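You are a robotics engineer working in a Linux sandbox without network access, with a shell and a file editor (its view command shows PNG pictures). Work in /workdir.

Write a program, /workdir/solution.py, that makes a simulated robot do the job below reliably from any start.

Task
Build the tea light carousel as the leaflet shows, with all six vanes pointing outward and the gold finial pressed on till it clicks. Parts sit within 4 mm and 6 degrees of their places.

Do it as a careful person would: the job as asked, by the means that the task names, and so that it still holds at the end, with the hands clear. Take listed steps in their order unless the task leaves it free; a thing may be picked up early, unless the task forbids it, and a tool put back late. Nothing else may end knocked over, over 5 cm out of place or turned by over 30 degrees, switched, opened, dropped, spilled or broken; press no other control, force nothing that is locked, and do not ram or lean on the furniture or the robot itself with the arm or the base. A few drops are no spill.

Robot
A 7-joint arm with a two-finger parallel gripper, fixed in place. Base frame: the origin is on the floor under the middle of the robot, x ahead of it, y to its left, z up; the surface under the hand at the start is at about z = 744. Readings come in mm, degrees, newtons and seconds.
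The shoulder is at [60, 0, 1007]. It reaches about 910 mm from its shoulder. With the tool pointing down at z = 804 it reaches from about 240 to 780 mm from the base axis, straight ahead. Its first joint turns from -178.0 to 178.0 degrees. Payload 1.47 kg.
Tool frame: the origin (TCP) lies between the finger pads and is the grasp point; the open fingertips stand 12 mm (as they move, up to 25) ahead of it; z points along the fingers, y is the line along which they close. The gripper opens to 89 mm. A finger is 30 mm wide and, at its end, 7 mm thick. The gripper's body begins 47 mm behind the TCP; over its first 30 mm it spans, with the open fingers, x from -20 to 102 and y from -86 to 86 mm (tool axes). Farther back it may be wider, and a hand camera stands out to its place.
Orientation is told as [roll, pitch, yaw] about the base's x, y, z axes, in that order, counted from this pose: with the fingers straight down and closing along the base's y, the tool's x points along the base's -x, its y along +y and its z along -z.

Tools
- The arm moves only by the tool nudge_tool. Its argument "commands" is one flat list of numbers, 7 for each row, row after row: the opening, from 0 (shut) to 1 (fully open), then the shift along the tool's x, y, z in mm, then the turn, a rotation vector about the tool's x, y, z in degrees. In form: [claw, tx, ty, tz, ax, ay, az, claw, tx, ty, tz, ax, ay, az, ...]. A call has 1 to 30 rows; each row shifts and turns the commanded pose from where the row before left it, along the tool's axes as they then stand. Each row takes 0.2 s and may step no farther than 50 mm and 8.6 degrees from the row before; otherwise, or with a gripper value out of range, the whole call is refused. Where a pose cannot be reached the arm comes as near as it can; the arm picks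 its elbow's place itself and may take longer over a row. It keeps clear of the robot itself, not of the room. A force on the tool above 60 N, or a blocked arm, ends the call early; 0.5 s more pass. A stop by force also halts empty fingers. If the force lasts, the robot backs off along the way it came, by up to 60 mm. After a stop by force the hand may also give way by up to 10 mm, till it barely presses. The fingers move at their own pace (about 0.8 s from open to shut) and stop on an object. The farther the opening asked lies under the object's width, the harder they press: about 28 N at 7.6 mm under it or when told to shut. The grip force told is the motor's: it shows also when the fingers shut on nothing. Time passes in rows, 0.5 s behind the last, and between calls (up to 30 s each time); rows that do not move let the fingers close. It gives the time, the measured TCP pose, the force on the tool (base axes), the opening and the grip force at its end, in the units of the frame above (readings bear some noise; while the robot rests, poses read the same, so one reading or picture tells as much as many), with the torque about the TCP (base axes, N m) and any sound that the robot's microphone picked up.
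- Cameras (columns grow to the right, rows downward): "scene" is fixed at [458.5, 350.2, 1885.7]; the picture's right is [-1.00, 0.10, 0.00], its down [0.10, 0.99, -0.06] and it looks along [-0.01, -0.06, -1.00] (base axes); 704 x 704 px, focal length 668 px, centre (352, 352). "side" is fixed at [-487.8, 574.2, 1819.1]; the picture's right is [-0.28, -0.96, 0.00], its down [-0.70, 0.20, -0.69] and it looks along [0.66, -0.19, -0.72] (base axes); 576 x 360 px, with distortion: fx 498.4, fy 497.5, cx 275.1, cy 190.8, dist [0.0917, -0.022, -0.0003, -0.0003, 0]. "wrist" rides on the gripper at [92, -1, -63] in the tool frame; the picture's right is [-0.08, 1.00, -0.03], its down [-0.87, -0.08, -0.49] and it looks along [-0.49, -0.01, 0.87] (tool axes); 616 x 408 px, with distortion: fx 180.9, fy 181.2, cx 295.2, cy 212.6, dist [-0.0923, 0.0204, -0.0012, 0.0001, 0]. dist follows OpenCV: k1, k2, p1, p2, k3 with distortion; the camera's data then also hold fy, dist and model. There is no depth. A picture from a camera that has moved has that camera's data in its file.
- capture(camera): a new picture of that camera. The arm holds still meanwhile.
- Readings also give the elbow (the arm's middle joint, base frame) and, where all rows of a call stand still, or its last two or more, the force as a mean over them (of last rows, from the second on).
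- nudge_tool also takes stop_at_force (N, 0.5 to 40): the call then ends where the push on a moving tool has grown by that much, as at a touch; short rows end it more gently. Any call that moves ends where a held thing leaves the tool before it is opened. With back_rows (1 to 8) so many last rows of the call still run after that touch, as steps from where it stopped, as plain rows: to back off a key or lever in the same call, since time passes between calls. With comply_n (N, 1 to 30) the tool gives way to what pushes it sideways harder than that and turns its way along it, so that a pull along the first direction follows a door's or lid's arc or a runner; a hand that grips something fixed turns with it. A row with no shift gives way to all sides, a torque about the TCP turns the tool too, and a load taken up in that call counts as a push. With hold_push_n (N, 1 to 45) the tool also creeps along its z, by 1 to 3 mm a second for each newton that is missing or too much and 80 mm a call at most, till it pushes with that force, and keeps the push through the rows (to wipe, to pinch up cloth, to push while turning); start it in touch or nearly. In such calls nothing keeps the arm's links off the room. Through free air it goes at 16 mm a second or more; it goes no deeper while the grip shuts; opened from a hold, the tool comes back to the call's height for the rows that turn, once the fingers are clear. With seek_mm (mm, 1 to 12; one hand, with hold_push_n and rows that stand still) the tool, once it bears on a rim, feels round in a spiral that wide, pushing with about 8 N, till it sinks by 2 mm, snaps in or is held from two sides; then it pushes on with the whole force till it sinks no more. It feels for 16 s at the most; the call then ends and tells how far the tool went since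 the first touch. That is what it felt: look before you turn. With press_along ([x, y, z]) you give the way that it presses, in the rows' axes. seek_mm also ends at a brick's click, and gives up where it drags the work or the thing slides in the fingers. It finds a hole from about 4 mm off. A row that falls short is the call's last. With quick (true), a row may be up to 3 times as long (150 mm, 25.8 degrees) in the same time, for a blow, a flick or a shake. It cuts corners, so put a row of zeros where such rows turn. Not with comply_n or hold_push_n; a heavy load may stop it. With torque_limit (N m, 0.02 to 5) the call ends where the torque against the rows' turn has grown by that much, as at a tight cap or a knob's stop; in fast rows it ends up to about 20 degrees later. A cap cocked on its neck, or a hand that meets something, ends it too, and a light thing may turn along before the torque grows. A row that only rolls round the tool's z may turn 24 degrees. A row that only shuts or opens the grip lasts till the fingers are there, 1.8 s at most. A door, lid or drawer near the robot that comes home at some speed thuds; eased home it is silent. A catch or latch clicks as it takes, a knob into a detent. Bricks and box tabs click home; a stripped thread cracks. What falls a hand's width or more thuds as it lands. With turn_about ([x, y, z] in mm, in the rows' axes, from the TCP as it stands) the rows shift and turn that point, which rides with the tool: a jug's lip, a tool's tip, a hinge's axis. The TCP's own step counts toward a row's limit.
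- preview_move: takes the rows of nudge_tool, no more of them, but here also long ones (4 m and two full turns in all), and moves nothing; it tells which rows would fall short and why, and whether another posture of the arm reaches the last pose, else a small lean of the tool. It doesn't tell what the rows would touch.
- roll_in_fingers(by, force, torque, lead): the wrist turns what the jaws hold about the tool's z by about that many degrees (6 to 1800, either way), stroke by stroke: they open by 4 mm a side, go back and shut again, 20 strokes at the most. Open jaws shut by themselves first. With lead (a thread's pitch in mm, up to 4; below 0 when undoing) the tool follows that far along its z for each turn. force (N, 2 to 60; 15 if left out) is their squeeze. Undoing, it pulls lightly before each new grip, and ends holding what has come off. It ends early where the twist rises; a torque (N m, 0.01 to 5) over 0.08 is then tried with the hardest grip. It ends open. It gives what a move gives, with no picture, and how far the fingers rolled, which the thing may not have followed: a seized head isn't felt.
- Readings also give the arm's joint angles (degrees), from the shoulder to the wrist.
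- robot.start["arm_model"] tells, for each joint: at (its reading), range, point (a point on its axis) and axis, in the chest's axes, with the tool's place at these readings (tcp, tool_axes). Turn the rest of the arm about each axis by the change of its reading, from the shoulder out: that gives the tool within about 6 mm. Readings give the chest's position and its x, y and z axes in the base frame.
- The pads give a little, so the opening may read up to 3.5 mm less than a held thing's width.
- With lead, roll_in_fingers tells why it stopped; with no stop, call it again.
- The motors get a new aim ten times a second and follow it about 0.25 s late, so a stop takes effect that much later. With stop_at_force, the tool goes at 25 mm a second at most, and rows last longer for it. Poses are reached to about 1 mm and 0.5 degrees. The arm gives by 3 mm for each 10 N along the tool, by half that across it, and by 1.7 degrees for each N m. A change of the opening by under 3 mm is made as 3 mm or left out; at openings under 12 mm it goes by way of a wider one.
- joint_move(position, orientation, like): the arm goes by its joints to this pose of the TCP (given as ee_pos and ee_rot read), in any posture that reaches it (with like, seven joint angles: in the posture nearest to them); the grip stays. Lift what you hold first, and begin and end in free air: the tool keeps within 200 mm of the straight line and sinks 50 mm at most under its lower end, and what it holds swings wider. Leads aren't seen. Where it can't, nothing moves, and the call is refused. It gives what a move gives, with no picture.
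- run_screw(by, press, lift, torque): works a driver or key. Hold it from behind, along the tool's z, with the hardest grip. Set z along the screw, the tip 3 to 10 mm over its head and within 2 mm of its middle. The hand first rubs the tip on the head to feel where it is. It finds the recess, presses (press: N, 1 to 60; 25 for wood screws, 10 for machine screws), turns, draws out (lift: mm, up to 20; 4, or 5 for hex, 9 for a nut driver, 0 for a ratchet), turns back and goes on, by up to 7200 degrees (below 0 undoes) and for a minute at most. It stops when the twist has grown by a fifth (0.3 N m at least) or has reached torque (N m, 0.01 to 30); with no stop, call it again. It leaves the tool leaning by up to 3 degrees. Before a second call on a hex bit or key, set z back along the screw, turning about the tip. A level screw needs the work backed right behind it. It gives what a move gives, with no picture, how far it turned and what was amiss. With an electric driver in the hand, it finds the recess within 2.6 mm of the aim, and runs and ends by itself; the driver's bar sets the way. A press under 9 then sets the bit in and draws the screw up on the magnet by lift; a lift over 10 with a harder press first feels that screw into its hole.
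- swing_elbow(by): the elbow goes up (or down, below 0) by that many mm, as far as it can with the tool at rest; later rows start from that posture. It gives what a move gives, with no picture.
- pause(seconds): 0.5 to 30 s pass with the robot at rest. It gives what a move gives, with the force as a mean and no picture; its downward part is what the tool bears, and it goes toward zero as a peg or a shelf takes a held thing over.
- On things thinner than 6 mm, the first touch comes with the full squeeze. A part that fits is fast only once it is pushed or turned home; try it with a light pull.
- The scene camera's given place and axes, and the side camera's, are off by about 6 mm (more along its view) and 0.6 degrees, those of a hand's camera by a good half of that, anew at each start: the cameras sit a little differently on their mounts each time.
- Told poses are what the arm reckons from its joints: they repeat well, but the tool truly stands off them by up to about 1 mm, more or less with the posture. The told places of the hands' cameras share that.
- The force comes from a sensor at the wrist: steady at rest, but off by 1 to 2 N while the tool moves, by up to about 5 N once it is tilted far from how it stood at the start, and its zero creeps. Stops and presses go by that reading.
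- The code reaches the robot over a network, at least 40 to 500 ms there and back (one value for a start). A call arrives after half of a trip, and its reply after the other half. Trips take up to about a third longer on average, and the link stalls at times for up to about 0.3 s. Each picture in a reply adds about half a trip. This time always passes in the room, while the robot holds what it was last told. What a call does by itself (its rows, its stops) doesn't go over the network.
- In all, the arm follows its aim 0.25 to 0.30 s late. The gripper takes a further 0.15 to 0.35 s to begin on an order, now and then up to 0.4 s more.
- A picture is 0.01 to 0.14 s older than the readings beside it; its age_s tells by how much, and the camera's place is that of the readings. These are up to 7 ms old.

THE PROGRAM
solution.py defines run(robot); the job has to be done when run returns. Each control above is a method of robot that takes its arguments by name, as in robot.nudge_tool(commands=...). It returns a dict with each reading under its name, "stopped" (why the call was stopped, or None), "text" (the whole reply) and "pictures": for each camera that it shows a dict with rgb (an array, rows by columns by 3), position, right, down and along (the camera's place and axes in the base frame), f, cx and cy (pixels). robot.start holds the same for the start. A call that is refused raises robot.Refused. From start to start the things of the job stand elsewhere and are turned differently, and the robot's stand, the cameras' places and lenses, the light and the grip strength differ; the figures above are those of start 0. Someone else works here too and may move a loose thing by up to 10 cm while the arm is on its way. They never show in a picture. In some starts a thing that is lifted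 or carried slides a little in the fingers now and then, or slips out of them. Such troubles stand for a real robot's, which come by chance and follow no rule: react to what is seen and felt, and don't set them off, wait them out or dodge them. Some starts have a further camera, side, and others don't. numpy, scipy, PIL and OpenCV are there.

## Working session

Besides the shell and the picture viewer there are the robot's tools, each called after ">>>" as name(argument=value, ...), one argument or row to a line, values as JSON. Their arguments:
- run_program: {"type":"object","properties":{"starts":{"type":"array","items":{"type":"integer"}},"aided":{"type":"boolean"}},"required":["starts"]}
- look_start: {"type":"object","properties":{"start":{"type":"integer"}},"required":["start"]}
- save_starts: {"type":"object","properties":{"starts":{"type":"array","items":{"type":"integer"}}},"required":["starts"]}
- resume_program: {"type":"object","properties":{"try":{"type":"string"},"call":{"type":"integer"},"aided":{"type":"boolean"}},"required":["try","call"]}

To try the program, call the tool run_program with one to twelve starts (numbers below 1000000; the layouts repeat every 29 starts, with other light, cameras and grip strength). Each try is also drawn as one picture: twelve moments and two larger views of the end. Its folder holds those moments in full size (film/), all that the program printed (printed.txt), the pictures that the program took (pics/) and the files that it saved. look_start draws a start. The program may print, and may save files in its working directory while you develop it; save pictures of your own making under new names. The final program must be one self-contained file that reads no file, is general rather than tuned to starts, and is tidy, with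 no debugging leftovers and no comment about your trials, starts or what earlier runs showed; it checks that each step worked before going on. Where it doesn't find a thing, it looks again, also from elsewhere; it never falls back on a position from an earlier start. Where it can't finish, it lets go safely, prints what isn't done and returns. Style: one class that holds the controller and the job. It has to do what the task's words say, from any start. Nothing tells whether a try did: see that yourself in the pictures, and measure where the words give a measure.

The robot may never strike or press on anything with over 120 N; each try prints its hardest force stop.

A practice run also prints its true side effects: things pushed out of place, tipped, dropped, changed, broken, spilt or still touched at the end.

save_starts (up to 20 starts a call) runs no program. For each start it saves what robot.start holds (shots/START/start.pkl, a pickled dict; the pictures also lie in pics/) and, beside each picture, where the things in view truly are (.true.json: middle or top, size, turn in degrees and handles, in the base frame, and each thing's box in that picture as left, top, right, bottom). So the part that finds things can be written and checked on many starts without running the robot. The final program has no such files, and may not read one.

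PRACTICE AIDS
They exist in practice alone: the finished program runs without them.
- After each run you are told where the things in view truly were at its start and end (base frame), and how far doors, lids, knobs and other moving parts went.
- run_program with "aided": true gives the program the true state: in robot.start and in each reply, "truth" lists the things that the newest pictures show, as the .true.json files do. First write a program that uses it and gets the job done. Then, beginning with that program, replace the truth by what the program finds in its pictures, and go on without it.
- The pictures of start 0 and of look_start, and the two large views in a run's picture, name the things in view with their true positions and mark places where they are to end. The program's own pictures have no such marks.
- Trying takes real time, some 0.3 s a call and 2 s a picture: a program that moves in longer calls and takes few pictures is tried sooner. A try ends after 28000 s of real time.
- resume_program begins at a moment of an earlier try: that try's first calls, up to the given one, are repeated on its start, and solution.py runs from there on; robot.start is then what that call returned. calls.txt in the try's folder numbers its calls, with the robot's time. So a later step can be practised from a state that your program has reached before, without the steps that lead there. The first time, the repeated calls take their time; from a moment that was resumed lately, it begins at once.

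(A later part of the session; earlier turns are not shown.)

>>> run_program(
  starts=[20,21,22,23,24,25,26,27,28,132,134,135],
)

```text
start 20: the program ran to its end; ended at 1388 s after 651 calls; force stops 0; side effects: none; picture: runs/040_start20/film.png
truly, at the start (base frame, mm): carousel base middle [488.0, -60.0, 766.0], turned -86.0 degrees; tea light middle [526.0, 474.0, 750.0], turned 1.0 degrees; tea light middle [538.0, -413.0, 750.0], turned 130.0 degrees; tea light middle [433.0, -245.0, 750.0], turned -176.0 degrees; tea light middle [367.0, -153.0, 750.0], turned 149.0 degrees; carousel spindle middle [555.0, -263.0, 847.0], turned -93.0 degrees; turntable middle [319.0, 185.0, 756.0], turned -129.0 degrees; fir tree middle [310.0, -179.0, 770.0], turned 144.0 degrees; fir tree middle [421.0, -328.0, 770.0], turned -105.0 degrees; fir tree middle [592.0, -172.0, 770.0], turned 63.0 degrees; fir tree middle [537.0, -200.0, 770.0], turned 96.0 degrees; vane hub middle [626.0, -485.0, 750.0], turned 133.0 degrees; wooden vane middle [389.0, 494.0, 749.0], turned -100.0 degrees; wooden vane middle [427.0, 330.0, 768.0], turned 27.0 degrees; wooden vane middle [450.0, 284.0, 768.0], turned 27.0 degrees; wooden vane middle [285.0, 358.0, 749.0], turned -57.0 degrees
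truly, at the end (base frame, mm): carousel base middle [545.0, -41.0, 766.0], turned -87.0 degrees; tea light middle [484.0, 14.0, 769.0], turned -58.0 degrees; tea light middle [490.0, -102.0, 769.0], turned 151.0 degrees; tea light middle [600.0, 20.0, 769.0], turned 176.0 degrees; tea light middle [605.0, -96.0, 769.0], turned -72.0 degrees; carousel spindle middle [545.0, -42.0, 860.0], turned -42.0 degrees; turntable middle [545.0, -42.0, 813.0], turned -128.0 degrees; fir tree middle [525.0, -69.0, 834.0], turned 1.0 degrees; fir tree middle [518.0, -22.0, 834.0], turned 156.0 degrees; fir tree middle [571.0, -62.0, 834.0], turned 85.0 degrees; fir tree middle [565.0, -16.0, 834.0], turned 120.0 degrees; vane hub middle [545.0, -42.0, 938.0], turned -103.0 degrees; wooden vane middle [607.0, -23.0, 946.0], turned 17.0 degrees; wooden vane middle [593.0, -87.0, 946.0], turned -43.0 degrees; wooden vane middle [559.0, 21.0, 946.0], turned 77.0 degrees; wooden vane middle [483.0, -62.0, 946.0], turned -163.0 degrees
finding the base: the sights of the base do not agree.
tree (3 to go): the fingers met something on their way to the tree.

start 21: the program ran to its end; ended at 1102 s after 624 calls; force stops 0; side effects: none; picture: runs/040_start21/film.png
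truly, at the start (base frame, mm): carousel base middle [424.0, 157.0, 757.0], turned -96.0 degrees; tea light middle [336.0, -340.0, 741.0], turned 126.0 degrees; tea light middle [558.0, -288.0, 741.0], turned 79.0 degrees; tea light middle [600.0, 492.0, 741.0], turned 38.0 degrees; tea light middle [741.0, -238.0, 741.0], turned 30.0 degrees; carousel spindle middle [446.0, -85.0, 837.0], turned -108.0 degrees; turntable middle [289.0, 330.0, 746.0], turned 62.0 degrees; fir tree middle [580.0, -233.0, 761.0], turned 168.0 degrees; fir tree middle [626.0, -20.0, 761.0], turned -152.0 degrees; fir tree middle [364.0, 7.0, 761.0], turned 94.0 degrees; fir tree middle [552.0, -119.0, 761.0], turned 159.0 degrees; vane hub middle [335.0, -212.0, 741.0], turned 166.0 degrees; wooden vane middle [547.0, 588.0, 740.0], turned -57.0 degrees; wooden vane middle [659.0, 393.0, 740.0], turned 16.0 degrees; wooden vane middle [255.0, 453.0, 740.0], turned -19.0 degrees; wooden vane middle [455.0, 404.0, 740.0], turned 70.0 degrees
truly, at the end (base frame, mm): carousel base middle [424.0, 157.0, 757.0], turned -96.0 degrees; tea light middle [488.0, 207.0, 760.0], turned 149.0 degrees; tea light middle [475.0, 93.0, 760.0], turned -15.0 degrees; tea light middle [360.0, 105.0, 760.0], turned -103.0 degrees; tea light middle [374.0, 220.0, 760.0], turned 173.0 degrees; carousel spindle middle [424.0, 157.0, 850.0], turned -119.0 degrees; turntable middle [424.0, 156.0, 804.0], turned -20.0 degrees; fir tree middle [393.0, 168.0, 824.0], turned 73.0 degrees; fir tree middle [413.0, 125.0, 824.0], turned 10.0 degrees; fir tree middle [456.0, 145.0, 824.0], turned 65.0 degrees; fir tree middle [436.0, 187.0, 824.0], turned -116.0 degrees; vane hub middle [425.0, 157.0, 927.0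], turned -65.0 degrees; wooden vane middle [462.0, 210.0, 935.0], turned 55.0 degrees; wooden vane middle [360.0, 162.0, 935.0], turned 175.0 degrees; wooden vane middle [453.0, 98.0, 935.0], turned -65.0 degrees; wooden vane middle [388.0, 104.0, 935.0], turned -125.0 degrees

start 22: the program ran to its end; ended at 1225 s after 584 calls; force stops 0; side effects: none; picture: runs/040_start22/film.png
truly, at the start (base frame, mm): carousel base middle [458.0, 245.0, 770.0], turned -63.0 degrees; tea light middle [579.0, -39.0, 754.0], turned -146.0 degrees; tea light middle [152.0, 456.0, 754.0], turned -139.0 degrees; tea light middle [600.0, 329.0, 754.0], turned 44.0 degrees; tea light middle [320.0, 141.0, 754.0], turned 28.0 degrees; carousel spindle middle [568.0, 121.0, 850.0], turned -27.0 degrees; turntable middle [246.0, 368.0, 760.0], turned 27.0 degrees; fir tree middle [844.0, -66.0, 774.0], turned 61.0 degrees; fir tree middle [705.0, 144.0, 774.0], turned -176.0 degrees; fir tree middle [729.0, -50.0, 774.0], turned -7.0 degrees; fir tree middle [646.0, 81.0, 774.0], turned 113.0 degrees; vane hub middle [691.0, 212.0, 754.0], turned -154.0 degrees; wooden vane middle [374.0, 682.0, 753.0], turned 133.0 degrees; wooden vane middle [482.0, 539.0, 753.0], turned -49.0 degrees; wooden vane middle [215.0, 720.0, 753.0], turned 179.0 degrees; wooden vane middle [151.0, 567.0, 753.0], turned -127.0 degrees
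truly, at the end (base frame, mm): carousel base middle [458.0, 245.0, 770.0], turned -63.0 degrees; tea light middle [432.0, 167.0, 773.0], turned -106.0 degrees; tea light middle [380.0, 270.0, 773.0], turned -143.0 degrees; tea light middle [482.0, 322.0, 773.0], turned 148.0 degrees; tea light middle [534.0, 219.0, 773.0], turned -61.0 degrees; carousel spindle middle [457.0, 244.0, 863.0], turned -63.0 degrees; turntable middle [458.0, 245.0, 817.0], turned -103.0 degrees; fir tree middle [425.0, 252.0, 837.0], turned 18.0 degrees; fir tree middle [490.0, 237.0, 837.0], turned 64.0 degrees; fir tree middle [450.0, 212.0, 837.0], turned -5.0 degrees; fir tree middle [465.0, 277.0, 837.0], turned -129.0 degrees; vane hub middle [457.0, 244.0, 940.0], turned 163.0 degrees; wooden vane middle [505.0, 288.0, 948.0], turned 43.0 degrees; wooden vane middle [410.0, 201.0, 948.0], turned -137.0 degrees; wooden vane middle [471.0, 181.0, 948.0], turned -77.0 degrees; wooden vane middle [396.0, 263.0, 948.0], turned 163.0 degrees

start 23: the program ran to its end; ended at 1229 s after 610 calls; force stops 0; side effects: none; picture: runs/040_start23/film.png
truly, at the start (base frame, mm): carousel base middle [559.0, -5.0, 759.0], turned 84.0 degrees; tea light middle [617.0, -225.0, 742.0], turned -159.0 degrees; tea light middle [490.0, -335.0, 742.0], turned -178.0 degrees; tea light middle [303.0, 50.0, 742.0], turned 102.0 degrees; tea light middle [415.0, -154.0, 742.0], turned 82.0 degrees; carousel spindle middle [503.0, -234.0, 842.0], turned 85.0 degrees; turntable middle [351.0, 159.0, 748.0], turned 132.0 degrees; fir tree middle [330.0, -83.0, 763.0], turned 147.0 degrees; fir tree middle [633.0, -309.0, 763.0], turned -149.0 degrees; fir tree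 middle [404.0, -220.0, 763.0], turned 48.0 degrees; fir tree middle [338.0, -248.0, 763.0], turned 80.0 degrees; vane hub middle [274.0, 360.0, 742.0], turned 146.0 degrees; wooden vane middle [599.0, 482.0, 741.0], turned 30.0 degrees; wooden vane middle [503.0, 366.0, 761.0], turned 20.0 degrees; wooden vane middle [733.0, 336.0, 741.0], turned 0.0 degrees; wooden vane middle [375.0, 449.0, 741.0], turned 102.0 degrees
truly, at the end (base frame, mm): carousel base middle [559.0, -5.0, 759.0], turned 84.0 degrees; tea light middle [494.0, -59.0, 762.0], turned 138.0 degrees; tea light middle [506.0, 61.0, 762.0], turned -74.0 degrees; tea light middle [625.0, 48.0, 762.0], turned 109.0 degrees; tea light middle [612.0, -71.0, 762.0], turned 156.0 degrees; carousel spindle middle [559.0, -5.0, 856.0], turned 64.0 degrees; turntable middle [559.0, -5.0, 808.0], turned 129.0 degrees; fir tree middle [587.0, 17.0, 829.0], turned 141.0 degrees; fir tree middle [533.0, -26.0, 829.0], turned -22.0 degrees; fir tree middle [538.0, 22.0, 829.0], turned -137.0 degrees; fir tree middle [581.0, -32.0, 829.0], turned -17.0 degrees; vane hub middle [560.0, -6.0, 936.0], turned -20.0 degrees; wooden vane middle [497.0, 18.0, 944.0], turned 160.0 degrees; wooden vane middle [571.0, -72.0, 944.0], turned -80.0 degrees; wooden vane middle [508.0, -49.0, 944.0], turned -140.0 degrees; wooden vane middle [548.0, 61.0, 944.0], turned 100.0 degrees

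start 24: the program ran to its end; ended at 957 s after 475 calls; force stops 0; side effects: none; picture: runs/040_start24/film.png
truly, at the start (base frame, mm): carousel base middle [585.0, -89.0, 766.0], turned -89.0 degrees; tea light middle [409.0, 58.0, 750.0], turned 111.0 degrees; tea light middle [420.0, -325.0, 750.0], turned -28.0 degrees; tea light middle [617.0, -553.0, 750.0], turned -173.0 degrees; tea light middle [395.0, -458.0, 750.0], turned 138.0 degrees; carousel spindle middle [523.0, -290.0, 847.0], turned 127.0 degrees; turntable middle [328.0, 11.0, 756.0], turned 103.0 degrees; fir tree middle [534.0, -386.0, 770.0], turned 10.0 degrees; fir tree middle [750.0, -329.0, 770.0], turned 39.0 degrees; fir tree middle [596.0, -487.0, 770.0], turned -174.0 degrees; fir tree middle [793.0, -474.0, 770.0], turned 154.0 degrees; vane hub middle [314.0, 202.0, 750.0], turned -80.0 degrees; wooden vane middle [543.0, 377.0, 749.0], turned 91.0 degrees; wooden vane middle [390.0, 412.0, 749.0], turned -68.0 degrees; wooden vane middle [298.0, 316.0, 749.0], turned -148.0 degrees; wooden vane middle [634.0, 249.0, 749.0], turned 111.0 degrees
truly, at the end (base frame, mm): carousel base middle [585.0, -89.0, 766.0], turned -89.0 degrees; tea light middle [645.0, -146.0, 769.0], turned 56.0 degrees; tea light middle [642.0, -30.0, 769.0], turned -30.0 degrees; tea light middle [526.0, -32.0, 769.0], turned -37.0 degrees; tea light middle [529.0, -149.0, 769.0], turned -159.0 degrees; carousel spindle middle [586.0, -88.0, 860.0], turned 96.0 degrees; turntable middle [585.0, -89.0, 814.0], turned -149.0 degrees; fir tree middle [614.0, -71.0, 833.0], turned -15.0 degrees; fir tree middle [569.0, -59.0, 834.0], turned -35.0 degrees; fir tree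 middle [603.0, -117.0, 834.0], turned 52.0 degrees; fir tree middle [844.0, -438.0, 770.0], turned 137.0 degrees; vane hub middle [314.0, 202.0, 750.0], turned -80.0 degrees; wooden vane middle [543.0, 377.0, 749.0], turned 91.0 degrees; wooden vane middle [390.0, 412.0, 749.0], turned -68.0 degrees; wooden vane middle [298.0, 316.0, 749.0], turned -148.0 degrees; wooden vane middle [634.0, 249.0, 749.0], turned 111.0 degrees
tree (1 to go): the tree cannot be reached.
tree (1 to go): the tree cannot be reached.
tree (1 to go): the tree cannot be reached.
tree (1 to go): the tree cannot be reached.
tree (1 to go): the tree cannot be reached.
tree (1 to go): the tree cannot be reached.
tree (1 to go): the tree cannot be reached.
tree (1 to go): the tree cannot be reached.
tree (1 to go): the tree cannot be reached.
tree (1 to go): the tree cannot be reached.
Not done: tree (1 to go) and the steps after it.

start 25: the program ran to its end; ended at 1217 s after 598 calls; force stops 0; side effects: none; picture: runs/040_start25/film.png
truly, at the start (base frame, mm): carousel base middle [495.0, -3.0, 770.0], turned 31.0 degrees; tea light middle [261.0, 102.0, 753.0], turned -87.0 degrees; tea light middle [632.0, -192.0, 753.0], turned -177.0 degrees; tea light middle [489.0, -344.0, 753.0], turned -103.0 degrees; tea light middle [320.0, -76.0, 753.0], turned -122.0 degrees; carousel spindle middle [562.0, -186.0, 853.0], turned -152.0 degrees; turntable middle [316.0, 249.0, 759.0], turned -31.0 degrees; fir tree middle [358.0, -409.0, 774.0], turned -118.0 degrees; fir tree middle [654.0, 5.0, 774.0], turned 178.0 degrees; fir tree middle [471.0, -243.0, 774.0], turned 32.0 degrees; fir tree middle [693.0, -360.0, 774.0], turned 49.0 degrees; vane hub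 middle [293.0, 343.0, 753.0], turned -58.0 degrees; wooden vane middle [489.0, 487.0, 752.0], turned -75.0 degrees; wooden vane middle [357.0, 499.0, 752.0], turned 119.0 degrees; wooden vane middle [476.0, 323.0, 772.0], turned 1.0 degrees; wooden vane middle [576.0, 411.0, 752.0], turned 95.0 degrees
truly, at the end (base frame, mm): carousel base middle [495.0, -3.0, 770.0], turned 31.0 degrees; tea light middle [576.0, -24.0, 773.0], turned -91.0 degrees; tea light middle [413.0, 18.0, 773.0], turned -160.0 degrees; tea light middle [474.0, -84.0, 773.0], turned -89.0 degrees; tea light middle [516.0, 78.0, 773.0], turned -108.0 degrees; carousel spindle middle [494.0, -3.0, 866.0], turned -133.0 degrees; turntable middle [494.0, -3.0, 818.0], turned -44.0 degrees; fir tree middle [471.0, -28.0, 839.0], turned 154.0 degrees; fir tree middle [519.0, 22.0, 839.0], turned 132.0 degrees; fir tree middle [519.0, -27.0, 839.0], turned 65.0 degrees; fir tree middle [470.0, 21.0, 839.0], turned -25.0 degrees; vane hub middle [495.0, -3.0, 946.0], turned 135.0 degrees; wooden vane middle [430.0, -20.0, 954.0], turned -165.0 degrees; wooden vane middle [477.0, -67.0, 954.0], turned -105.0 degrees; wooden vane middle [448.0, 45.0, 954.0], turned 135.0 degrees; wooden vane middle [542.0, -50.0, 954.0], turned -45.0 degrees
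tea light (4 to go): a tea light is not where it was seen.

start 26: the program ran to its end; ended at 1406 s after 648 calls; force stops 0; side effects: none; picture: runs/040_start26/film.png
truly, at the start (base frame, mm): carousel base middle [514.0, 358.0, 759.0], turned -35.0 degrees; tea light middle [466.0, 179.0, 742.0], turned -68.0 degrees; tea light middle [556.0, 201.0, 742.0], turned 52.0 degrees; tea light middle [138.0, 382.0, 742.0], turned 40.0 degrees; tea light middle [533.0, 88.0, 742.0], turned -6.0 degrees; carousel spindle middle [674.0, 229.0, 838.0], turned -93.0 degrees; turntable middle [330.0, 229.0, 748.0], turned 151.0 degrees; fir tree middle [776.0, 307.0, 762.0], turned -119.0 degrees; fir tree middle [733.0, -10.0, 762.0], turned 176.0 degrees; fir tree middle [661.0, 112.0, 762.0], turned 83.0 degrees; fir tree middle [596.0, 50.0, 762.0], turned 112.0 degrees; vane hub middle [783.0, 122.0, 742.0], turned 52.0 degrees; wooden vane middle [50.0, 535.0, 742.0], turned 13.0 degrees; wooden vane middle [335.0, 772.0, 742.0], turned -120.0 degrees; wooden vane middle [169.0, 736.0, 742.0], turned 138.0 degrees; wooden vane middle [249.0, 427.0, 742.0], turned 39.0 degrees
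truly, at the end (base frame, mm): carousel base middle [514.0, 358.0, 759.0], turned -35.0 degrees; tea light middle [527.0, 277.0, 762.0], turned -88.0 degrees; tea light middle [594.0, 372.0, 762.0], turned 109.0 degrees; tea light middle [501.0, 437.0, 762.0], turned 74.0 degrees; tea light middle [434.0, 344.0, 762.0], turned 34.0 degrees; carousel spindle middle [514.0, 358.0, 852.0], turned -62.0 degrees; turntable middle [514.0, 358.0, 805.0], turned 84.0 degrees; fir tree middle [482.0, 361.0, 825.0], turned -127.0 degrees; fir tree middle [511.0, 325.0, 825.0], turned -171.0 degrees; fir tree middle [547.0, 355.0, 826.0], turned -43.0 degrees; fir tree middle [517.0, 391.0, 826.0], turned -90.0 degrees; vane hub middle [514.0, 358.0, 929.0], turned 131.0 degrees; wooden vane middle [472.0, 407.0, 936.0], turned 131.0 degrees; wooden vane middle [450.0, 346.0, 936.0], turned -169.0 degrees; wooden vane middle [577.0, 370.0, 937.0], turned 11.0 degrees; wooden vane middle [556.0, 309.0, 936.0], turned -49.0 degrees
turntable (1 to go): a turntable is not where it was seen.

start 27: the program ran to its end; ended at 1273 s after 679 calls; force stops 0; side effects: none; picture: runs/040_start27/film.png
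truly, at the start (base frame, mm): carousel base middle [555.0, 281.0, 768.0], turned 41.0 degrees; tea light middle [740.0, 159.0, 752.0], turned -168.0 degrees; tea light middle [704.0, -116.0, 752.0], turned -141.0 degrees; tea light middle [765.0, -80.0, 752.0], turned -31.0 degrees; tea light middle [566.0, 9.0, 752.0], turned 44.0 degrees; carousel spindle middle [678.0, 42.0, 848.0], turned -109.0 degrees; turntable middle [281.0, 239.0, 758.0], turned -153.0 degrees; fir tree middle [802.0, 113.0, 772.0], turned 89.0 degrees; fir tree middle [479.0, 8.0, 772.0], turned -22.0 degrees; fir tree middle [529.0, -36.0, 772.0], turned -120.0 degrees; fir tree middle [664.0, 146.0, 772.0], turned -29.0 degrees; vane hub middle [225.0, 317.0, 752.0], turned -71.0 degrees; wooden vane middle [438.0, 568.0, 751.0], turned -103.0 degrees; wooden vane middle [164.0, 624.0, 751.0], turned 27.0 degrees; wooden vane middle [97.0, 435.0, 751.0], turned -164.0 degrees; wooden vane middle [262.0, 412.0, 751.0], turned -72.0 degrees
truly, at the end (base frame, mm): carousel base middle [555.0, 281.0, 768.0], turned 41.0 degrees; tea light middle [550.0, 200.0, 771.0], turned -173.0 degrees; tea light middle [561.0, 362.0, 771.0], turned -164.0 degrees; tea light middle [474.0, 287.0, 771.0], turned -64.0 degrees; tea light middle [636.0, 275.0, 771.0], turned -142.0 degrees; carousel spindle middle [555.0, 281.0, 862.0], turned -92.0 degrees; turntable middle [555.0, 281.0, 815.0], turned -14.0 degrees; fir tree middle [547.0, 249.0, 836.0], turned 123.0 degrees; fir tree middle [563.0, 313.0, 835.0], turned 114.0 degrees; fir tree middle [522.0, 289.0, 835.0], turned -46.0 degrees; fir tree middle [587.0, 273.0, 835.0], turned -118.0 degrees; vane hub middle [555.0, 281.0, 939.0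], turned -92.0 degrees; wooden vane middle [558.0, 346.0, 947.0], turned 88.0 degrees; wooden vane middle [552.0, 217.0, 947.0], turned -92.0 degrees; wooden vane middle [500.0, 316.0, 947.0], turned 148.0 degrees; wooden vane middle [498.0, 251.0, 947.0], turned -152.0 degrees
tree (1 to go): the tree left the fingers.
tree (1 to go): the tree left the fingers.

start 28: the program ran to its end; ended at 1227 s after 623 calls; force stops 0; side effects: none; picture: runs/040_start28/film.png
truly, at the start (base frame, mm): carousel base middle [390.0, 366.0, 757.0], turned -54.0 degrees; tea light middle [672.0, 11.0, 741.0], turned 91.0 degrees; tea light middle [616.0, 36.0, 741.0], turned -166.0 degrees; tea light middle [34.0, 542.0, 741.0], turned -153.0 degrees; tea light middle [578.0, 410.0, 741.0], turned -171.0 degrees; carousel spindle middle [547.0, 222.0, 836.0], turned -66.0 degrees; turntable middle [290.0, 204.0, 747.0], turned -33.0 degrees; fir tree middle [574.0, 96.0, 761.0], turned 38.0 degrees; fir tree middle [630.0, 188.0, 761.0], turned 161.0 degrees; fir tree middle [560.0, -31.0, 761.0], turned 91.0 degrees; fir tree middle [729.0, 182.0, 761.0], turned -172.0 degrees; vane hub middle [436.0, 134.0, 741.0], turned 28.0 degrees; wooden vane middle [159.0, 743.0, 740.0], turned 99.0 degrees; wooden vane middle [105.0, 501.0, 740.0], turned 49.0 degrees; wooden vane middle [-53.0, 658.0, 740.0], turned -152.0 degrees; wooden vane middle [239.0, 601.0, 740.0], turned 88.0 degrees
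truly, at the end (base frame, mm): carousel base middle [390.0, 366.0, 757.0], turned -54.0 degrees; tea light middle [312.0, 379.0, 760.0], turned -167.0 degrees; tea light middle [469.0, 354.0, 760.0], turned -99.0 degrees; tea light middle [403.0, 444.0, 760.0], turned -57.0 degrees; tea light middle [377.0, 288.0, 760.0], turned 167.0 degrees; carousel spindle middle [391.0, 367.0, 849.0], turned -109.0 degrees; turntable middle [391.0, 367.0, 803.0], turned -80.0 degrees; fir tree middle [385.0, 400.0, 823.0], turned 121.0 degrees; fir tree middle [396.0, 335.0, 823.0], turned 6.0 degrees; fir tree middle [423.0, 373.0, 823.0], turned 131.0 degrees; fir tree middle [359.0, 362.0, 823.0], turned 109.0 degrees; vane hub middle [391.0, 368.0, 924.0], turned -50.0 degrees; wooden vane middle [412.0, 428.0, 932.0], turned 70.0 degrees; wooden vane middle [350.0, 416.0, 932.0], turned 130.0 degrees; wooden vane middle [329.0, 356.0, 932.0], turned -170.0 degrees; wooden vane middle [453.0, 379.0, 932.0], turned 10.0 degrees
tea light (3 to go): a tea light is not where it was seen.

start 132: the program ran to its end; ended at 1324 s after 669 calls; force stops 0; side effects: none; picture: runs/040_start132/film.png
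truly, at the start (base frame, mm): carousel base middle [419.0, 192.0, 768.0], turned -96.0 degrees; tea light middle [549.0, -286.0, 752.0], turned -97.0 degrees; tea light middle [538.0, -92.0, 752.0], turned 157.0 degrees; tea light middle [235.0, 260.0, 752.0], turned -47.0 degrees; tea light middle [603.0, 145.0, 752.0], turned 152.0 degrees; carousel spindle middle [499.0, 47.0, 848.0], turned 163.0 degrees; turntable middle [245.0, 377.0, 758.0], turned 176.0 degrees; fir tree middle [339.0, -73.0, 772.0], turned 169.0 degrees; fir tree middle [760.0, -137.0, 772.0], turned -174.0 degrees; fir tree middle [276.0, -2.0, 772.0], turned -50.0 degrees; fir tree middle [458.0, -224.0, 772.0], turned -46.0 degrees; vane hub middle [471.0, -104.0, 752.0], turned -51.0 degrees; wooden vane middle [666.0, 472.0, 751.0], turned -23.0 degrees; wooden vane middle [524.0, 577.0, 751.0], turned 70.0 degrees; wooden vane middle [339.0, 714.0, 751.0], turned 113.0 degrees; wooden vane middle [447.0, 439.0, 770.0], turned 7.0 degrees
truly, at the end (base frame, mm): carousel base middle [419.0, 192.0, 768.0], turned -96.0 degrees; tea light middle [356.0, 140.0, 771.0], turned -178.0 degrees; tea light middle [470.0, 129.0, 771.0], turned -162.0 degrees; tea light middle [481.0, 244.0, 771.0], turned 55.0 degrees; tea light middle [367.0, 255.0, 771.0], turned 144.0 degrees; carousel spindle middle [419.0, 192.0, 861.0], turned -126.0 degrees; turntable middle [419.0, 192.0, 815.0], turned 159.0 degrees; fir tree middle [450.0, 180.0, 835.0], turned 92.0 degrees; fir tree middle [406.0, 161.0, 835.0], turned -154.0 degrees; fir tree middle [431.0, 223.0, 835.0], turned -9.0 degrees; fir tree middle [388.0, 204.0, 835.0], turned 125.0 degrees; vane hub middle [419.0, 192.0, 938.0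], turned 98.0 degrees; wooden vane middle [368.0, 152.0, 946.0], turned -142.0 degrees; wooden vane middle [470.0, 232.0, 946.0], turned 38.0 degrees; wooden vane middle [409.0, 256.0, 946.0], turned 98.0 degrees; wooden vane middle [359.0, 216.0, 946.0], turned 158.0 degrees
vane (6 to go): the vane left the fingers.
vane (2 to go): the vane left the fingers.

start 134: the program ran to its end; ended at 1145 s after 614 calls; force stops 0; side effects: none; picture: runs/040_start134/film.png
truly, at the start (base frame, mm): carousel base middle [489.0, 231.0, 766.0], turned -33.0 degrees; tea light middle [726.0, 209.0, 750.0], turned 1.0 degrees; tea light middle [512.0, -21.0, 750.0], turned 60.0 degrees; tea light middle [607.0, 116.0, 750.0], turned 153.0 degrees; tea light middle [359.0, 137.0, 750.0], turned -78.0 degrees; carousel spindle middle [669.0, 19.0, 844.0], turned -156.0 degrees; turntable middle [298.0, 270.0, 756.0], turned 144.0 degrees; fir tree middle [599.0, -23.0, 770.0], turned -57.0 degrees; fir tree middle [707.0, -99.0, 770.0], turned 45.0 degrees; fir tree middle [711.0, -50.0, 770.0], turned 19.0 degrees; fir tree middle [811.0, 1.0, 770.0], turned 138.0 degrees; vane hub middle [667.0, -229.0, 750.0], turned 52.0 degrees; wooden vane middle [261.0, 611.0, 750.0], turned 58.0 degrees; wooden vane middle [426.0, 650.0, 750.0], turned 138.0 degrees; wooden vane middle [663.0, 333.0, 750.0], turned -75.0 degrees; wooden vane middle [424.0, 481.0, 768.0], turned 47.0 degrees
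truly, at the end (base frame, mm): carousel base middle [489.0, 231.0, 766.0], turned -33.0 degrees; tea light middle [411.0, 215.0, 769.0], turned -76.0 degrees; tea light middle [504.0, 154.0, 769.0], turned 35.0 degrees; tea light middle [473.0, 309.0, 769.0], turned -149.0 degrees; tea light middle [567.0, 247.0, 769.0], turned 6.0 degrees; carousel spindle middle [489.0, 232.0, 857.0], turned -108.0 degrees; turntable middle [489.0, 232.0, 812.0], turned 162.0 degrees; fir tree middle [499.0, 263.0, 832.0], turned -96.0 degrees; fir tree middle [458.0, 242.0, 832.0], turned -49.0 degrees; fir tree middle [519.0, 222.0, 832.0], turned 87.0 degrees; fir tree middle [479.0, 201.0, 832.0], turned 162.0 degrees; vane hub middle [489.0, 232.0, 932.0], turned 161.0 degrees; wooden vane middle [429.0, 253.0, 940.0], turned 161.0 degrees; wooden vane middle [537.0, 273.0, 940.0], turned 41.0 degrees; wooden vane middle [441.0, 191.0, 940.0], turned -139.0 degrees; wooden vane middle [548.0, 211.0, 940.0], turned -19.0 degrees

start 135: the program ran to its end; ended at 1212 s after 652 calls; force stops 0; side effects: none; picture: runs/040_start135/film.png
truly, at the start (base frame, mm): carousel base middle [393.0, 145.0, 772.0], turned 48.0 degrees; tea light middle [357.0, -167.0, 756.0], turned -28.0 degrees; tea light middle [506.0, -188.0, 756.0], turned 107.0 degrees; tea light middle [678.0, -107.0, 756.0], turned -96.0 degrees; tea light middle [358.0, 657.0, 756.0], turned 77.0 degrees; carousel spindle middle [586.0, -41.0, 852.0], turned 111.0 degrees; turntable middle [329.0, 337.0, 762.0], turned -52.0 degrees; fir tree middle [485.0, -123.0, 776.0], turned 3.0 degrees; fir tree middle [741.0, -110.0, 776.0], turned -153.0 degrees; fir tree middle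 [516.0, -9.0, 776.0], turned -22.0 degrees; fir tree middle [664.0, 119.0, 776.0], turned 146.0 degrees; vane hub middle [340.0, -65.0, 756.0], turned -90.0 degrees; wooden vane middle [260.0, 536.0, 755.0], turned 57.0 degrees; wooden vane middle [539.0, 657.0, 755.0], turned 83.0 degrees; wooden vane middle [277.0, 423.0, 755.0], turned 179.0 degrees; wooden vane middle [660.0, 488.0, 755.0], turned -54.0 degrees
truly, at the end (base frame, mm): carousel base middle [393.0, 145.0, 772.0], turned 48.0 degrees; tea light middle [474.0, 149.0, 775.0], turned 51.0 degrees; tea light middle [389.0, 226.0, 775.0], turned 30.0 degrees; tea light middle [397.0, 63.0, 775.0], turned -75.0 degrees; tea light middle [311.0, 141.0, 775.0], turned 23.0 degrees; carousel spindle middle [393.0, 145.0, 865.0], turned 131.0 degrees; turntable middle [393.0, 145.0, 819.0], turned -114.0 degrees; fir tree middle [407.0, 176.0, 839.0], turned 71.0 degrees; fir tree middle [380.0, 115.0, 840.0], turned -16.0 degrees; fir tree middle [424.0, 131.0, 839.0], turned -3.0 degrees; fir tree middle [363.0, 159.0, 839.0], turned 35.0 degrees; vane hub middle [394.0, 146.0, 942.0], turned 20.0 degrees; wooden vane middle [344.0, 188.0, 950.0], turned 140.0 degrees; wooden vane middle [443.0, 105.0, 950.0], turned -40.0 degrees; wooden vane middle [333.0, 125.0, 951.0], turned -160.0 degrees; wooden vane middle [382.0, 83.0, 951.0], turned -100.0 degrees
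```

View /workdir/runs/040_start24/film.png

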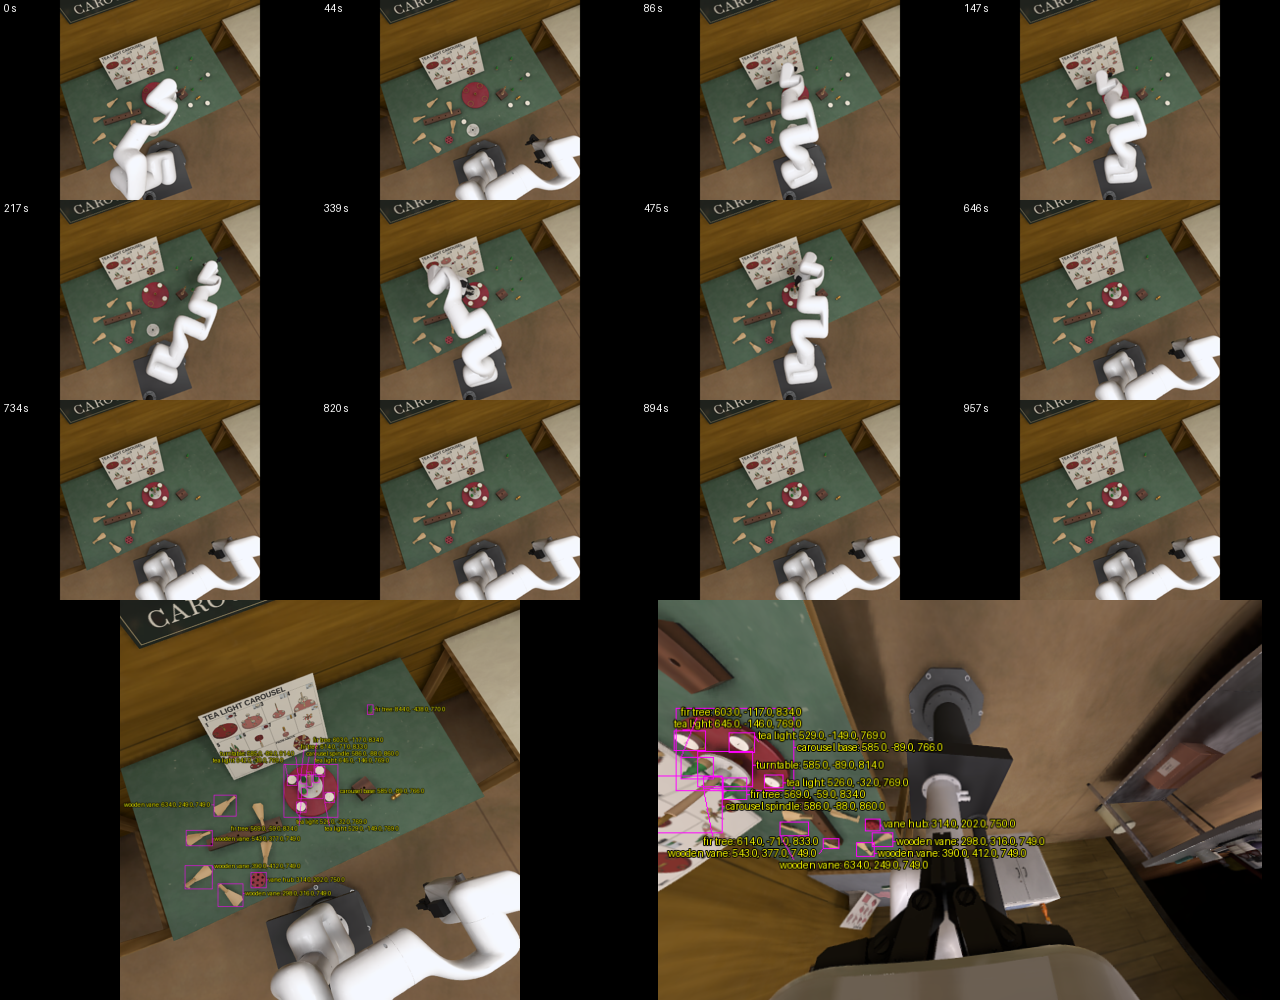

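```bash
cd /workdir && ls runs/040_start24 runs/040_start24/film; ls runs/040_start24/pics | grep scene | head -40; sed -n 1,6p runs/040_start24/calls.txt | cut -c1-220; cat dev/dbg.py; cat dev/x; cat dev/q
```

```text
runs/040_start24:
calls.txt
film
film.png
pics
printed.txt
solution.py

runs/040_start24/film:
00_0s.png
01_44s.png
02_86s.png
03_147s.png
04_217s.png
05_339s.png
06_475s.png
07_646s.png
08_734s.png
09_820s.png
10_894s.png
11_957s.png
000_scene.json
000_scene.png
002_scene.json
002_scene.png
025_scene.json
025_scene.png
026_scene.json
026_scene.png
347_scene.json
347_scene.png
361_scene.json
361_scene.png
376_scene.json
376_scene.png
390_scene.json
390_scene.png
404_scene.json
404_scene.png
414_scene.json
414_scene.png
424_scene.json
424_scene.png
434_scene.json
434_scene.png
444_scene.json
444_scene.png
454_scene.json
454_scene.png
468_scene.json
468_scene.png
478_scene.json
478_scene.png
488_scene.json
488_scene.png
498_scene.json
498_scene.png
508_scene.json
508_scene.png
518_scene.json
518_scene.png
1 4.0 s joint_move
2 4.2 s capture
3 14.6 s joint_move
4 15.9 s nudge_tool
5 16.2 s capture
6 18.8 s joint_move
import pickle, time, os, traceback
np.set_printoptions(suppress=True, precision=2, linewidth=200)
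TROUBLES = (Trouble,); UPTO = None; TRIES = 18; SKIP = (); DROPS = {}; NEAR = (40, 160); CHANCE = {}; LATE = 0.2; FLIP = {}; FUSE = {}
def P(p): return None if p is None else (p.p, p.R)
def U(p): return None if p is None else Pose(*p)
class Counting:
    def __init__(s, r): s.r, s.n, s.start, s.Refused = r, 0, r.start, r.Refused; s.fuse = None; s.width = 0
    def __getattr__(s, name):
        def f(**k):
            cut = False
            if name == 'nudge_tool' and s.fuse is not None:
                rows = np.reshape(k['commands'], (-1, 7)); mv = np.cumsum(np.abs(rows[:, 1:]).max(1) > 0.01)
                if mv[-1] > s.fuse:
                    i = int(np.argmax(mv > s.fuse)); rows = np.vstack([rows[:i + 2], rows[[0] * 6] * [1, 0, 0, 0, 0, 0, 0]]); rows[i:i + 4, 0] = min(1, (s.width + 9) / 88.8)
                    rows = rows[:30]; k = dict(commands=rows.ravel().tolist()); s.fuse = None; cut = True
                else: s.fuse -= mv[-1]
            try:
                d = getattr(s.r, name)(**k); s.width = d.get('gripper_width', s.width)
                if cut: d['stopped'] = 'SIMDROP z %.0f' % (d['ee_pos'][2] - 744)
            except s.Refused as e: print('  REFUSED', s.n, name, str(e)[:200]); raise
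            s.n += 1
            if name == 'joint_move' and np.abs(np.array(k['position']) - d['ee_pos']).max() > 3: print('  JM', s.n, np.array(k['position']), np.array(k['orientation']), np.array(k['like']), d['text'][:400].replace('\n', ' | '))
            if name == 'capture': s.pic = d['pictures'][k['camera']]
            else:
                snd = [l for l in d['text'].split('\n') if 'sound' in l or 'heard' in l or 'click' in l]
                if d['stopped'] or snd: print('  !', s.n, (d['stopped'] or '').replace('the force on the tool changed by as much as was asked', 'touch').split('; the commanded')[0], snd, d['ft_force'])
            return d
        return f
class Dbg(Carousel):
    log = []
    def report(s, *a): print(s.robot.n, '%.0fs' % s.reply['time'], *[round(float(x), 3 if abs(x - 0.96) < 0.05 else 2) if isinstance(x, float) else x for x in a])
    def state(s):
        T = s.things
        return dict(scale=s.scale, level=s.level, table=s.table, mounts={k: P(v) for k, v in s.mounts.items()}, camera=P(s.camera), aim=P(s.aim), opening=s.opening,
            things=[(t.name, P(t.pose), t.seen_close, T.index(t.bearer) if t.bearer else None, t.slot) for t in T], in_hand=P(s.in_hand), held=T.index(s.held) if s.held else None,
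            grasp=s.grasp and (P(s.grasp[0]), *s.grasp[1:6]), tool=P(s.tool), width=s.width, joints=s.joints)
    def restore(s, d):
        s.scale, s.level, s.table, s.opening = d['scale'], d['level'], d['table'], d['opening']
        s.mounts = {k: U(v) for k, v in d['mounts'].items()}; s.camera, s.aim, s.in_hand = U(d['camera']), U(d['aim']), U(d['in_hand'])
        s.kinds = make_kinds(s.scale); s.things = [Thing(s.kinds[n], U(p)) for n, p, *_ in d['things']]
        for t, (_, _, c, b, sl) in zip(s.things, d['things']):
            t.seen_close, t.slot = c, sl
            if b is not None: t.bearer = s.things[b]; t.bearer.riders.append(t)
        s.held = None if d['held'] is None else s.things[d['held']]
        s.grasp = d['grasp'] and Grasp(U(d['grasp'][0]), *d['grasp'][1:])
        s.tool, s.width, s.joints = U(d['tool']), d['width'], d['joints']
    pending = None
    def flush(s):
        if s.pending:
            s.pending['after'] = s.state()
            with open('log.pkl', 'ab') as f: pickle.dump(s.pending, f)
        s.pending = None
    def look(s, camera='wrist'):
        s.flush(); v = super().look(camera)
        s.pending = dict(n=s.robot.n, cam=camera, pic={k: x for k, x in s.robot.pic.items() if k != 'rgb'}, before=s.state(), by=traceback.extract_stack()[-2].name)
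        return v
    def follow(s, path, **o):
        s.flush()
        if s.drop and s.held:
            d = [np.hypot(*((p @ s.in_hand)(s.held.kind.shape.middle) - s.the('base').pose.p)[:2]) for p in path]
            if min(d) < s.drop:
                k = int(np.argmax(np.array(d) < s.drop)); s.drop = 0; super().follow(path[:k + 1]); was = s.opening
                s.opening = s.width + 8; super().follow([s.aim]); s.opening = was; super().follow([s.aim]); s.report('SIMDROP', d[k], s.aim.p[2] - s.level)
                return False
        return super().follow(path, **o)
    drop = 0; placed = Counter()
    def place(s):
        s.placed[s.held.name] += 1
        if s.placed[s.held.name] in DROPS.get(s.held.name, ()): s.drop = np.random.default_rng(int(s.level * 100) + s.robot.n).uniform(*NEAR)
        return super().place()
    rng = None
    def pick(s, t, *a):
        s.rng = s.rng or np.random.default_rng(int(s.level * 1e4)); s.arm_drop = t is not s.flip and s.rng.random() < CHANCE.get(t.name, CHANCE.get('', 0)) / (1 + 4 * s.failures)
        return super().pick(t, *a)
    arm_drop = False
    def let_go(s, *a): s.robot.fuse = None; return super().let_go(*a)
    def insert(s, *a): s.robot.fuse = None; return super().insert(*a)
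    def recover(s): s.robot.fuse = None; s.arm_drop = False; return super().recover()
    def turn_bearer(s, *a): s.report('TURN', *a); return super().turn_bearer(*a)
    def lookouts(s, *a):
        if s.drop: s.drop = 1e3
        return super().lookouts(*a)
    def feel(s, *l, **o):
        r = super().feel(*l, **o); s.report('  feel', r, 'off', s.tool.p - l[-1][0].p, 'F', s.reply['ft_force']); return r
    def set_fingers(s, o):
        super().set_fingers(o); s.report('  fingers', float(o), s.width, s.reply['grip_force'], 'F', s.reply['ft_force'])
    def travel(s, goal):
        super().travel(goal); q = s.arm.solve(goal.p, goal.R)[0][0]
        if np.abs(s.joints - q)[3:].max() > 25: s.report('  travel', s.joints.round(), 'planned', q.round())
    def free_slots(s, name): return [] if name in SKIP else super().free_slots(name)
    def recognise(s, t, v, **k):
        p = t.pose; r = super().recognise(t, v, **k)
        if not k or not r: s.report('  recognise', t.name, k, r, float(s.score), t.pose.p.round(), t.pose.p - p.p, float(t.pose.R[2, 2]))
        return r
    def look_at_hold(s):
        p, h = s.in_hand, s.hold; s.gain = ()
        if s.arm_drop: s.arm_drop = False; s.robot.fuse = int(s.rng.uniform(30, 55) if s.rng.random() < LATE else s.rng.uniform(*FUSE.get(s.held.name, (3, 30))))
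        try: return super().look_at_hold()
        finally:
            r = bool(h) and s.hold is not h
            if r or apart(p, s.in_hand)[0] > 0.5 or apart(p, s.in_hand)[1] > 1 or s.gain and s.gain[1] < 0.45: s.report('  inhand', r, s.in_hand.p - p.p, turn_of(s.in_hand.R @ p.R.T), *s.gain)
    def measure_bearer(s, b, *a, **k):
        p = b.pose
        try: return super().measure_bearer(b, *a, **k)
        finally: s.report('  bearer', b.pose.p - p.p, turn_of(b.pose.R @ p.R.T), 'tilt', b.pose.R[:2, 2] * 57.3, s.gain)
    def plan_picking(s, t, *a, **k):
        t0 = time.process_time(); c, g = (np.inf, None) if t is s.flip and a[0] else super().plan_picking(t, *a, **k)
        R = g and (t.pose @ g.pose).R
        s.report('  plan', *a, float(c), *(('az %.0f' % azimuth_of(R[:, 0]), 'z', R[:, 2], 'gc %.1f' % g.cost, 'SWING %.0f' % np.linalg.norm(turn_of(g.swing.R)) if g.swing else '') if g else ()), 'cpu %.1f' % (time.process_time() - t0)); return c, g
    def calibrate(s):
        super().calibrate(); s.report('calibrated', s.scale, s.level, s.the('base').pose.p, azimuth_of(s.the('base').pose.R[:, 0]), *[np.r_[m.p, turn_of(m.R)] for m in s.mounts.values()])
    def sight_base(s, *a):
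        r = super().sight_base(*a); s.report('  sight', r.support, r.pose.p, turn_of(r.pose.R)); return r
    def build_in(s, name):
        s.report('=====', name)
        if name == UPTO: raise SystemExit
        return super().build_in(name)
    def push_clear(s, t): s.report('DRAG', t.pose.p); return super().push_clear(t)
    def put_down(s):
        s.report('PUTDOWN'); t = s.held; side = t is s.flip and int(s.level * 1000) % 3 == 0
        if side: s.ways_to_put_down = lambda k: Carousel.ways_to_put_down(k)[-1:]
        try: super().put_down()
        except Trouble as e: print('   pd:', e); raise
        if t is s.flip:
            s.flip = None; s.report('FLIPPED', side); s.__dict__.pop('ways_to_put_down', None); s.things.remove(t); raise Trouble('test')
    flip = None
    def approach(s, t, *a):
        if FLIP.pop(t.name, 0): s.flip = t
        return super().approach(t, *a)
    def which_way_up(s, k, p, v):
        r = super().which_way_up(k, p, v)
        if s.flip: r = r @ resting(2 * k.shape.middle[2], 180)
        elif apart(r, p)[1] > 90: s.report('OTHERWAY', k.name, float(r.R[2, 2]))
        return r
    def count_as_built(s, t):
        r = super().count_as_built(t); by = traceback.extract_stack()[-2].name
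        if r != (by == 'check_seat'): s.report('ADOPT', by, r)
        return r
    def survey(s, *a):
        super().survey(*a); s.report('survey', {k.name: k.count - len(s.all(k.name)) for k in s.kinds.values() if k.count != len(s.all(k.name))})
def run(robot):
    pickle.dump(dict(robot.start), open('start.pkl', 'wb')); j = Dbg(Counting(robot)); t0 = time.time()
    try: j.run()
    except (Exception, SystemExit): traceback.print_exc(limit=-3, file=__import__('sys').stdout)
    j.flush(); print('END', j.next_step() and j.next_step()[0], 'cpu', round(time.process_time()), 'real', round(time.time() - t0)); print(' \n' * 1500)
#!/bin/bash
cd /workdir; export OMP_NUM_THREADS=1
python3 -c "exec(open('/workdir/dev/tl.py').read())
$1"
#!/usr/bin/env python3
# short digest of runs: q [run numbers]
import sys,glob,re
ds=sorted(glob.glob('/workdir/runs/%s*'%(sys.argv[1] if sys.argv[1:] else sorted(glob.glob('/workdir/runs/*'))[-1].split('/')[-1][:3])))
for d in ds:
    print('##',d.split('/')[-1]);part=''
    for l in open(d+'/printed.txt'):
        l=re.sub(r' +',' ',l.rstrip());l=re.sub(r'^(\d+) \d+s',r'\1',l);w=l.split()
        if not w: continue
        nums=[float(x) for x in re.findall(r'-?\d+\.?\d*',l)];k=w[1] if len(w)>1 and w[0].isdigit() else w[0]
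        if k=='=====': part=w[2][:4];continue
        if k=='!' and 'touch []' in l: continue
        if k=='sight' and nums[1]>0.55 or k=='fingers' and 'F' in l or k=='survey' and '{}' in l: continue
        if k=='plan' and w[2]=='True': continue
        if k=='recognise' and 'True' in l and nums[1]>0.6 and abs(nums[5])+abs(nums[6])<16: continue
        if k=='feel' and ('True' in l or abs(nums[3])<3.5): continue
        if k=='inhand' and 'False' in l and max(map(abs,nums[1:7]))<2 and (len(nums)<8 or nums[-1]>0.4): continue
        if k=='inhand' and max(map(abs,nums[1:4]))<1.2 and max(map(abs,nums[4:7]))<5 and (len(nums)<8 or nums[-1]>0.35): continue
        if k=='REFUSED' and 'no way' in l or k=='feel' and part=='fini' and nums[3]<9: continue
        if k=='calibrated': l=l[:45]
        if k=='bearer' and max(map(abs,nums[1:7]))<2.5 and max(nums[9:])>0.5: continue
        if k=='seat' and nums[1]>0.5 and max(map(abs,nums[2:5]))<1.8 and max(map(abs,nums[5:8]))<3.3: continue
        if k=='plan' or k=='calibrated' or k=='!' and 'snap' in l or 'left the fingers' in l: continue
        if k=='seat' and nums[1]>0.4 and max(map(abs,nums[2:5]))<2.2 and max(map(abs,nums[5:8]))<5.5: continue
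        if k=='bearer' and max(map(abs,nums[1:7]))<4 and max(nums[9:])>0.5: continue
        if k=='inhand' and 'True' in l and nums[-1]>0.45: continue
        if k=='feel' and -9<nums[3]<-5: continue
        if k=='recognise' and 'reach' in l: continue
        if k=='!' and 'SIMDROP' in l: print(part,w[1],'DROP',l.split('z ')[1].split()[0],end='; ');continue
        if k=='PUTDOWN': print(part,w[0],'PD',end='; ');continue
        print(part,re.sub(r'stopped in row \d+: the held thing ','',l)[:150])
```

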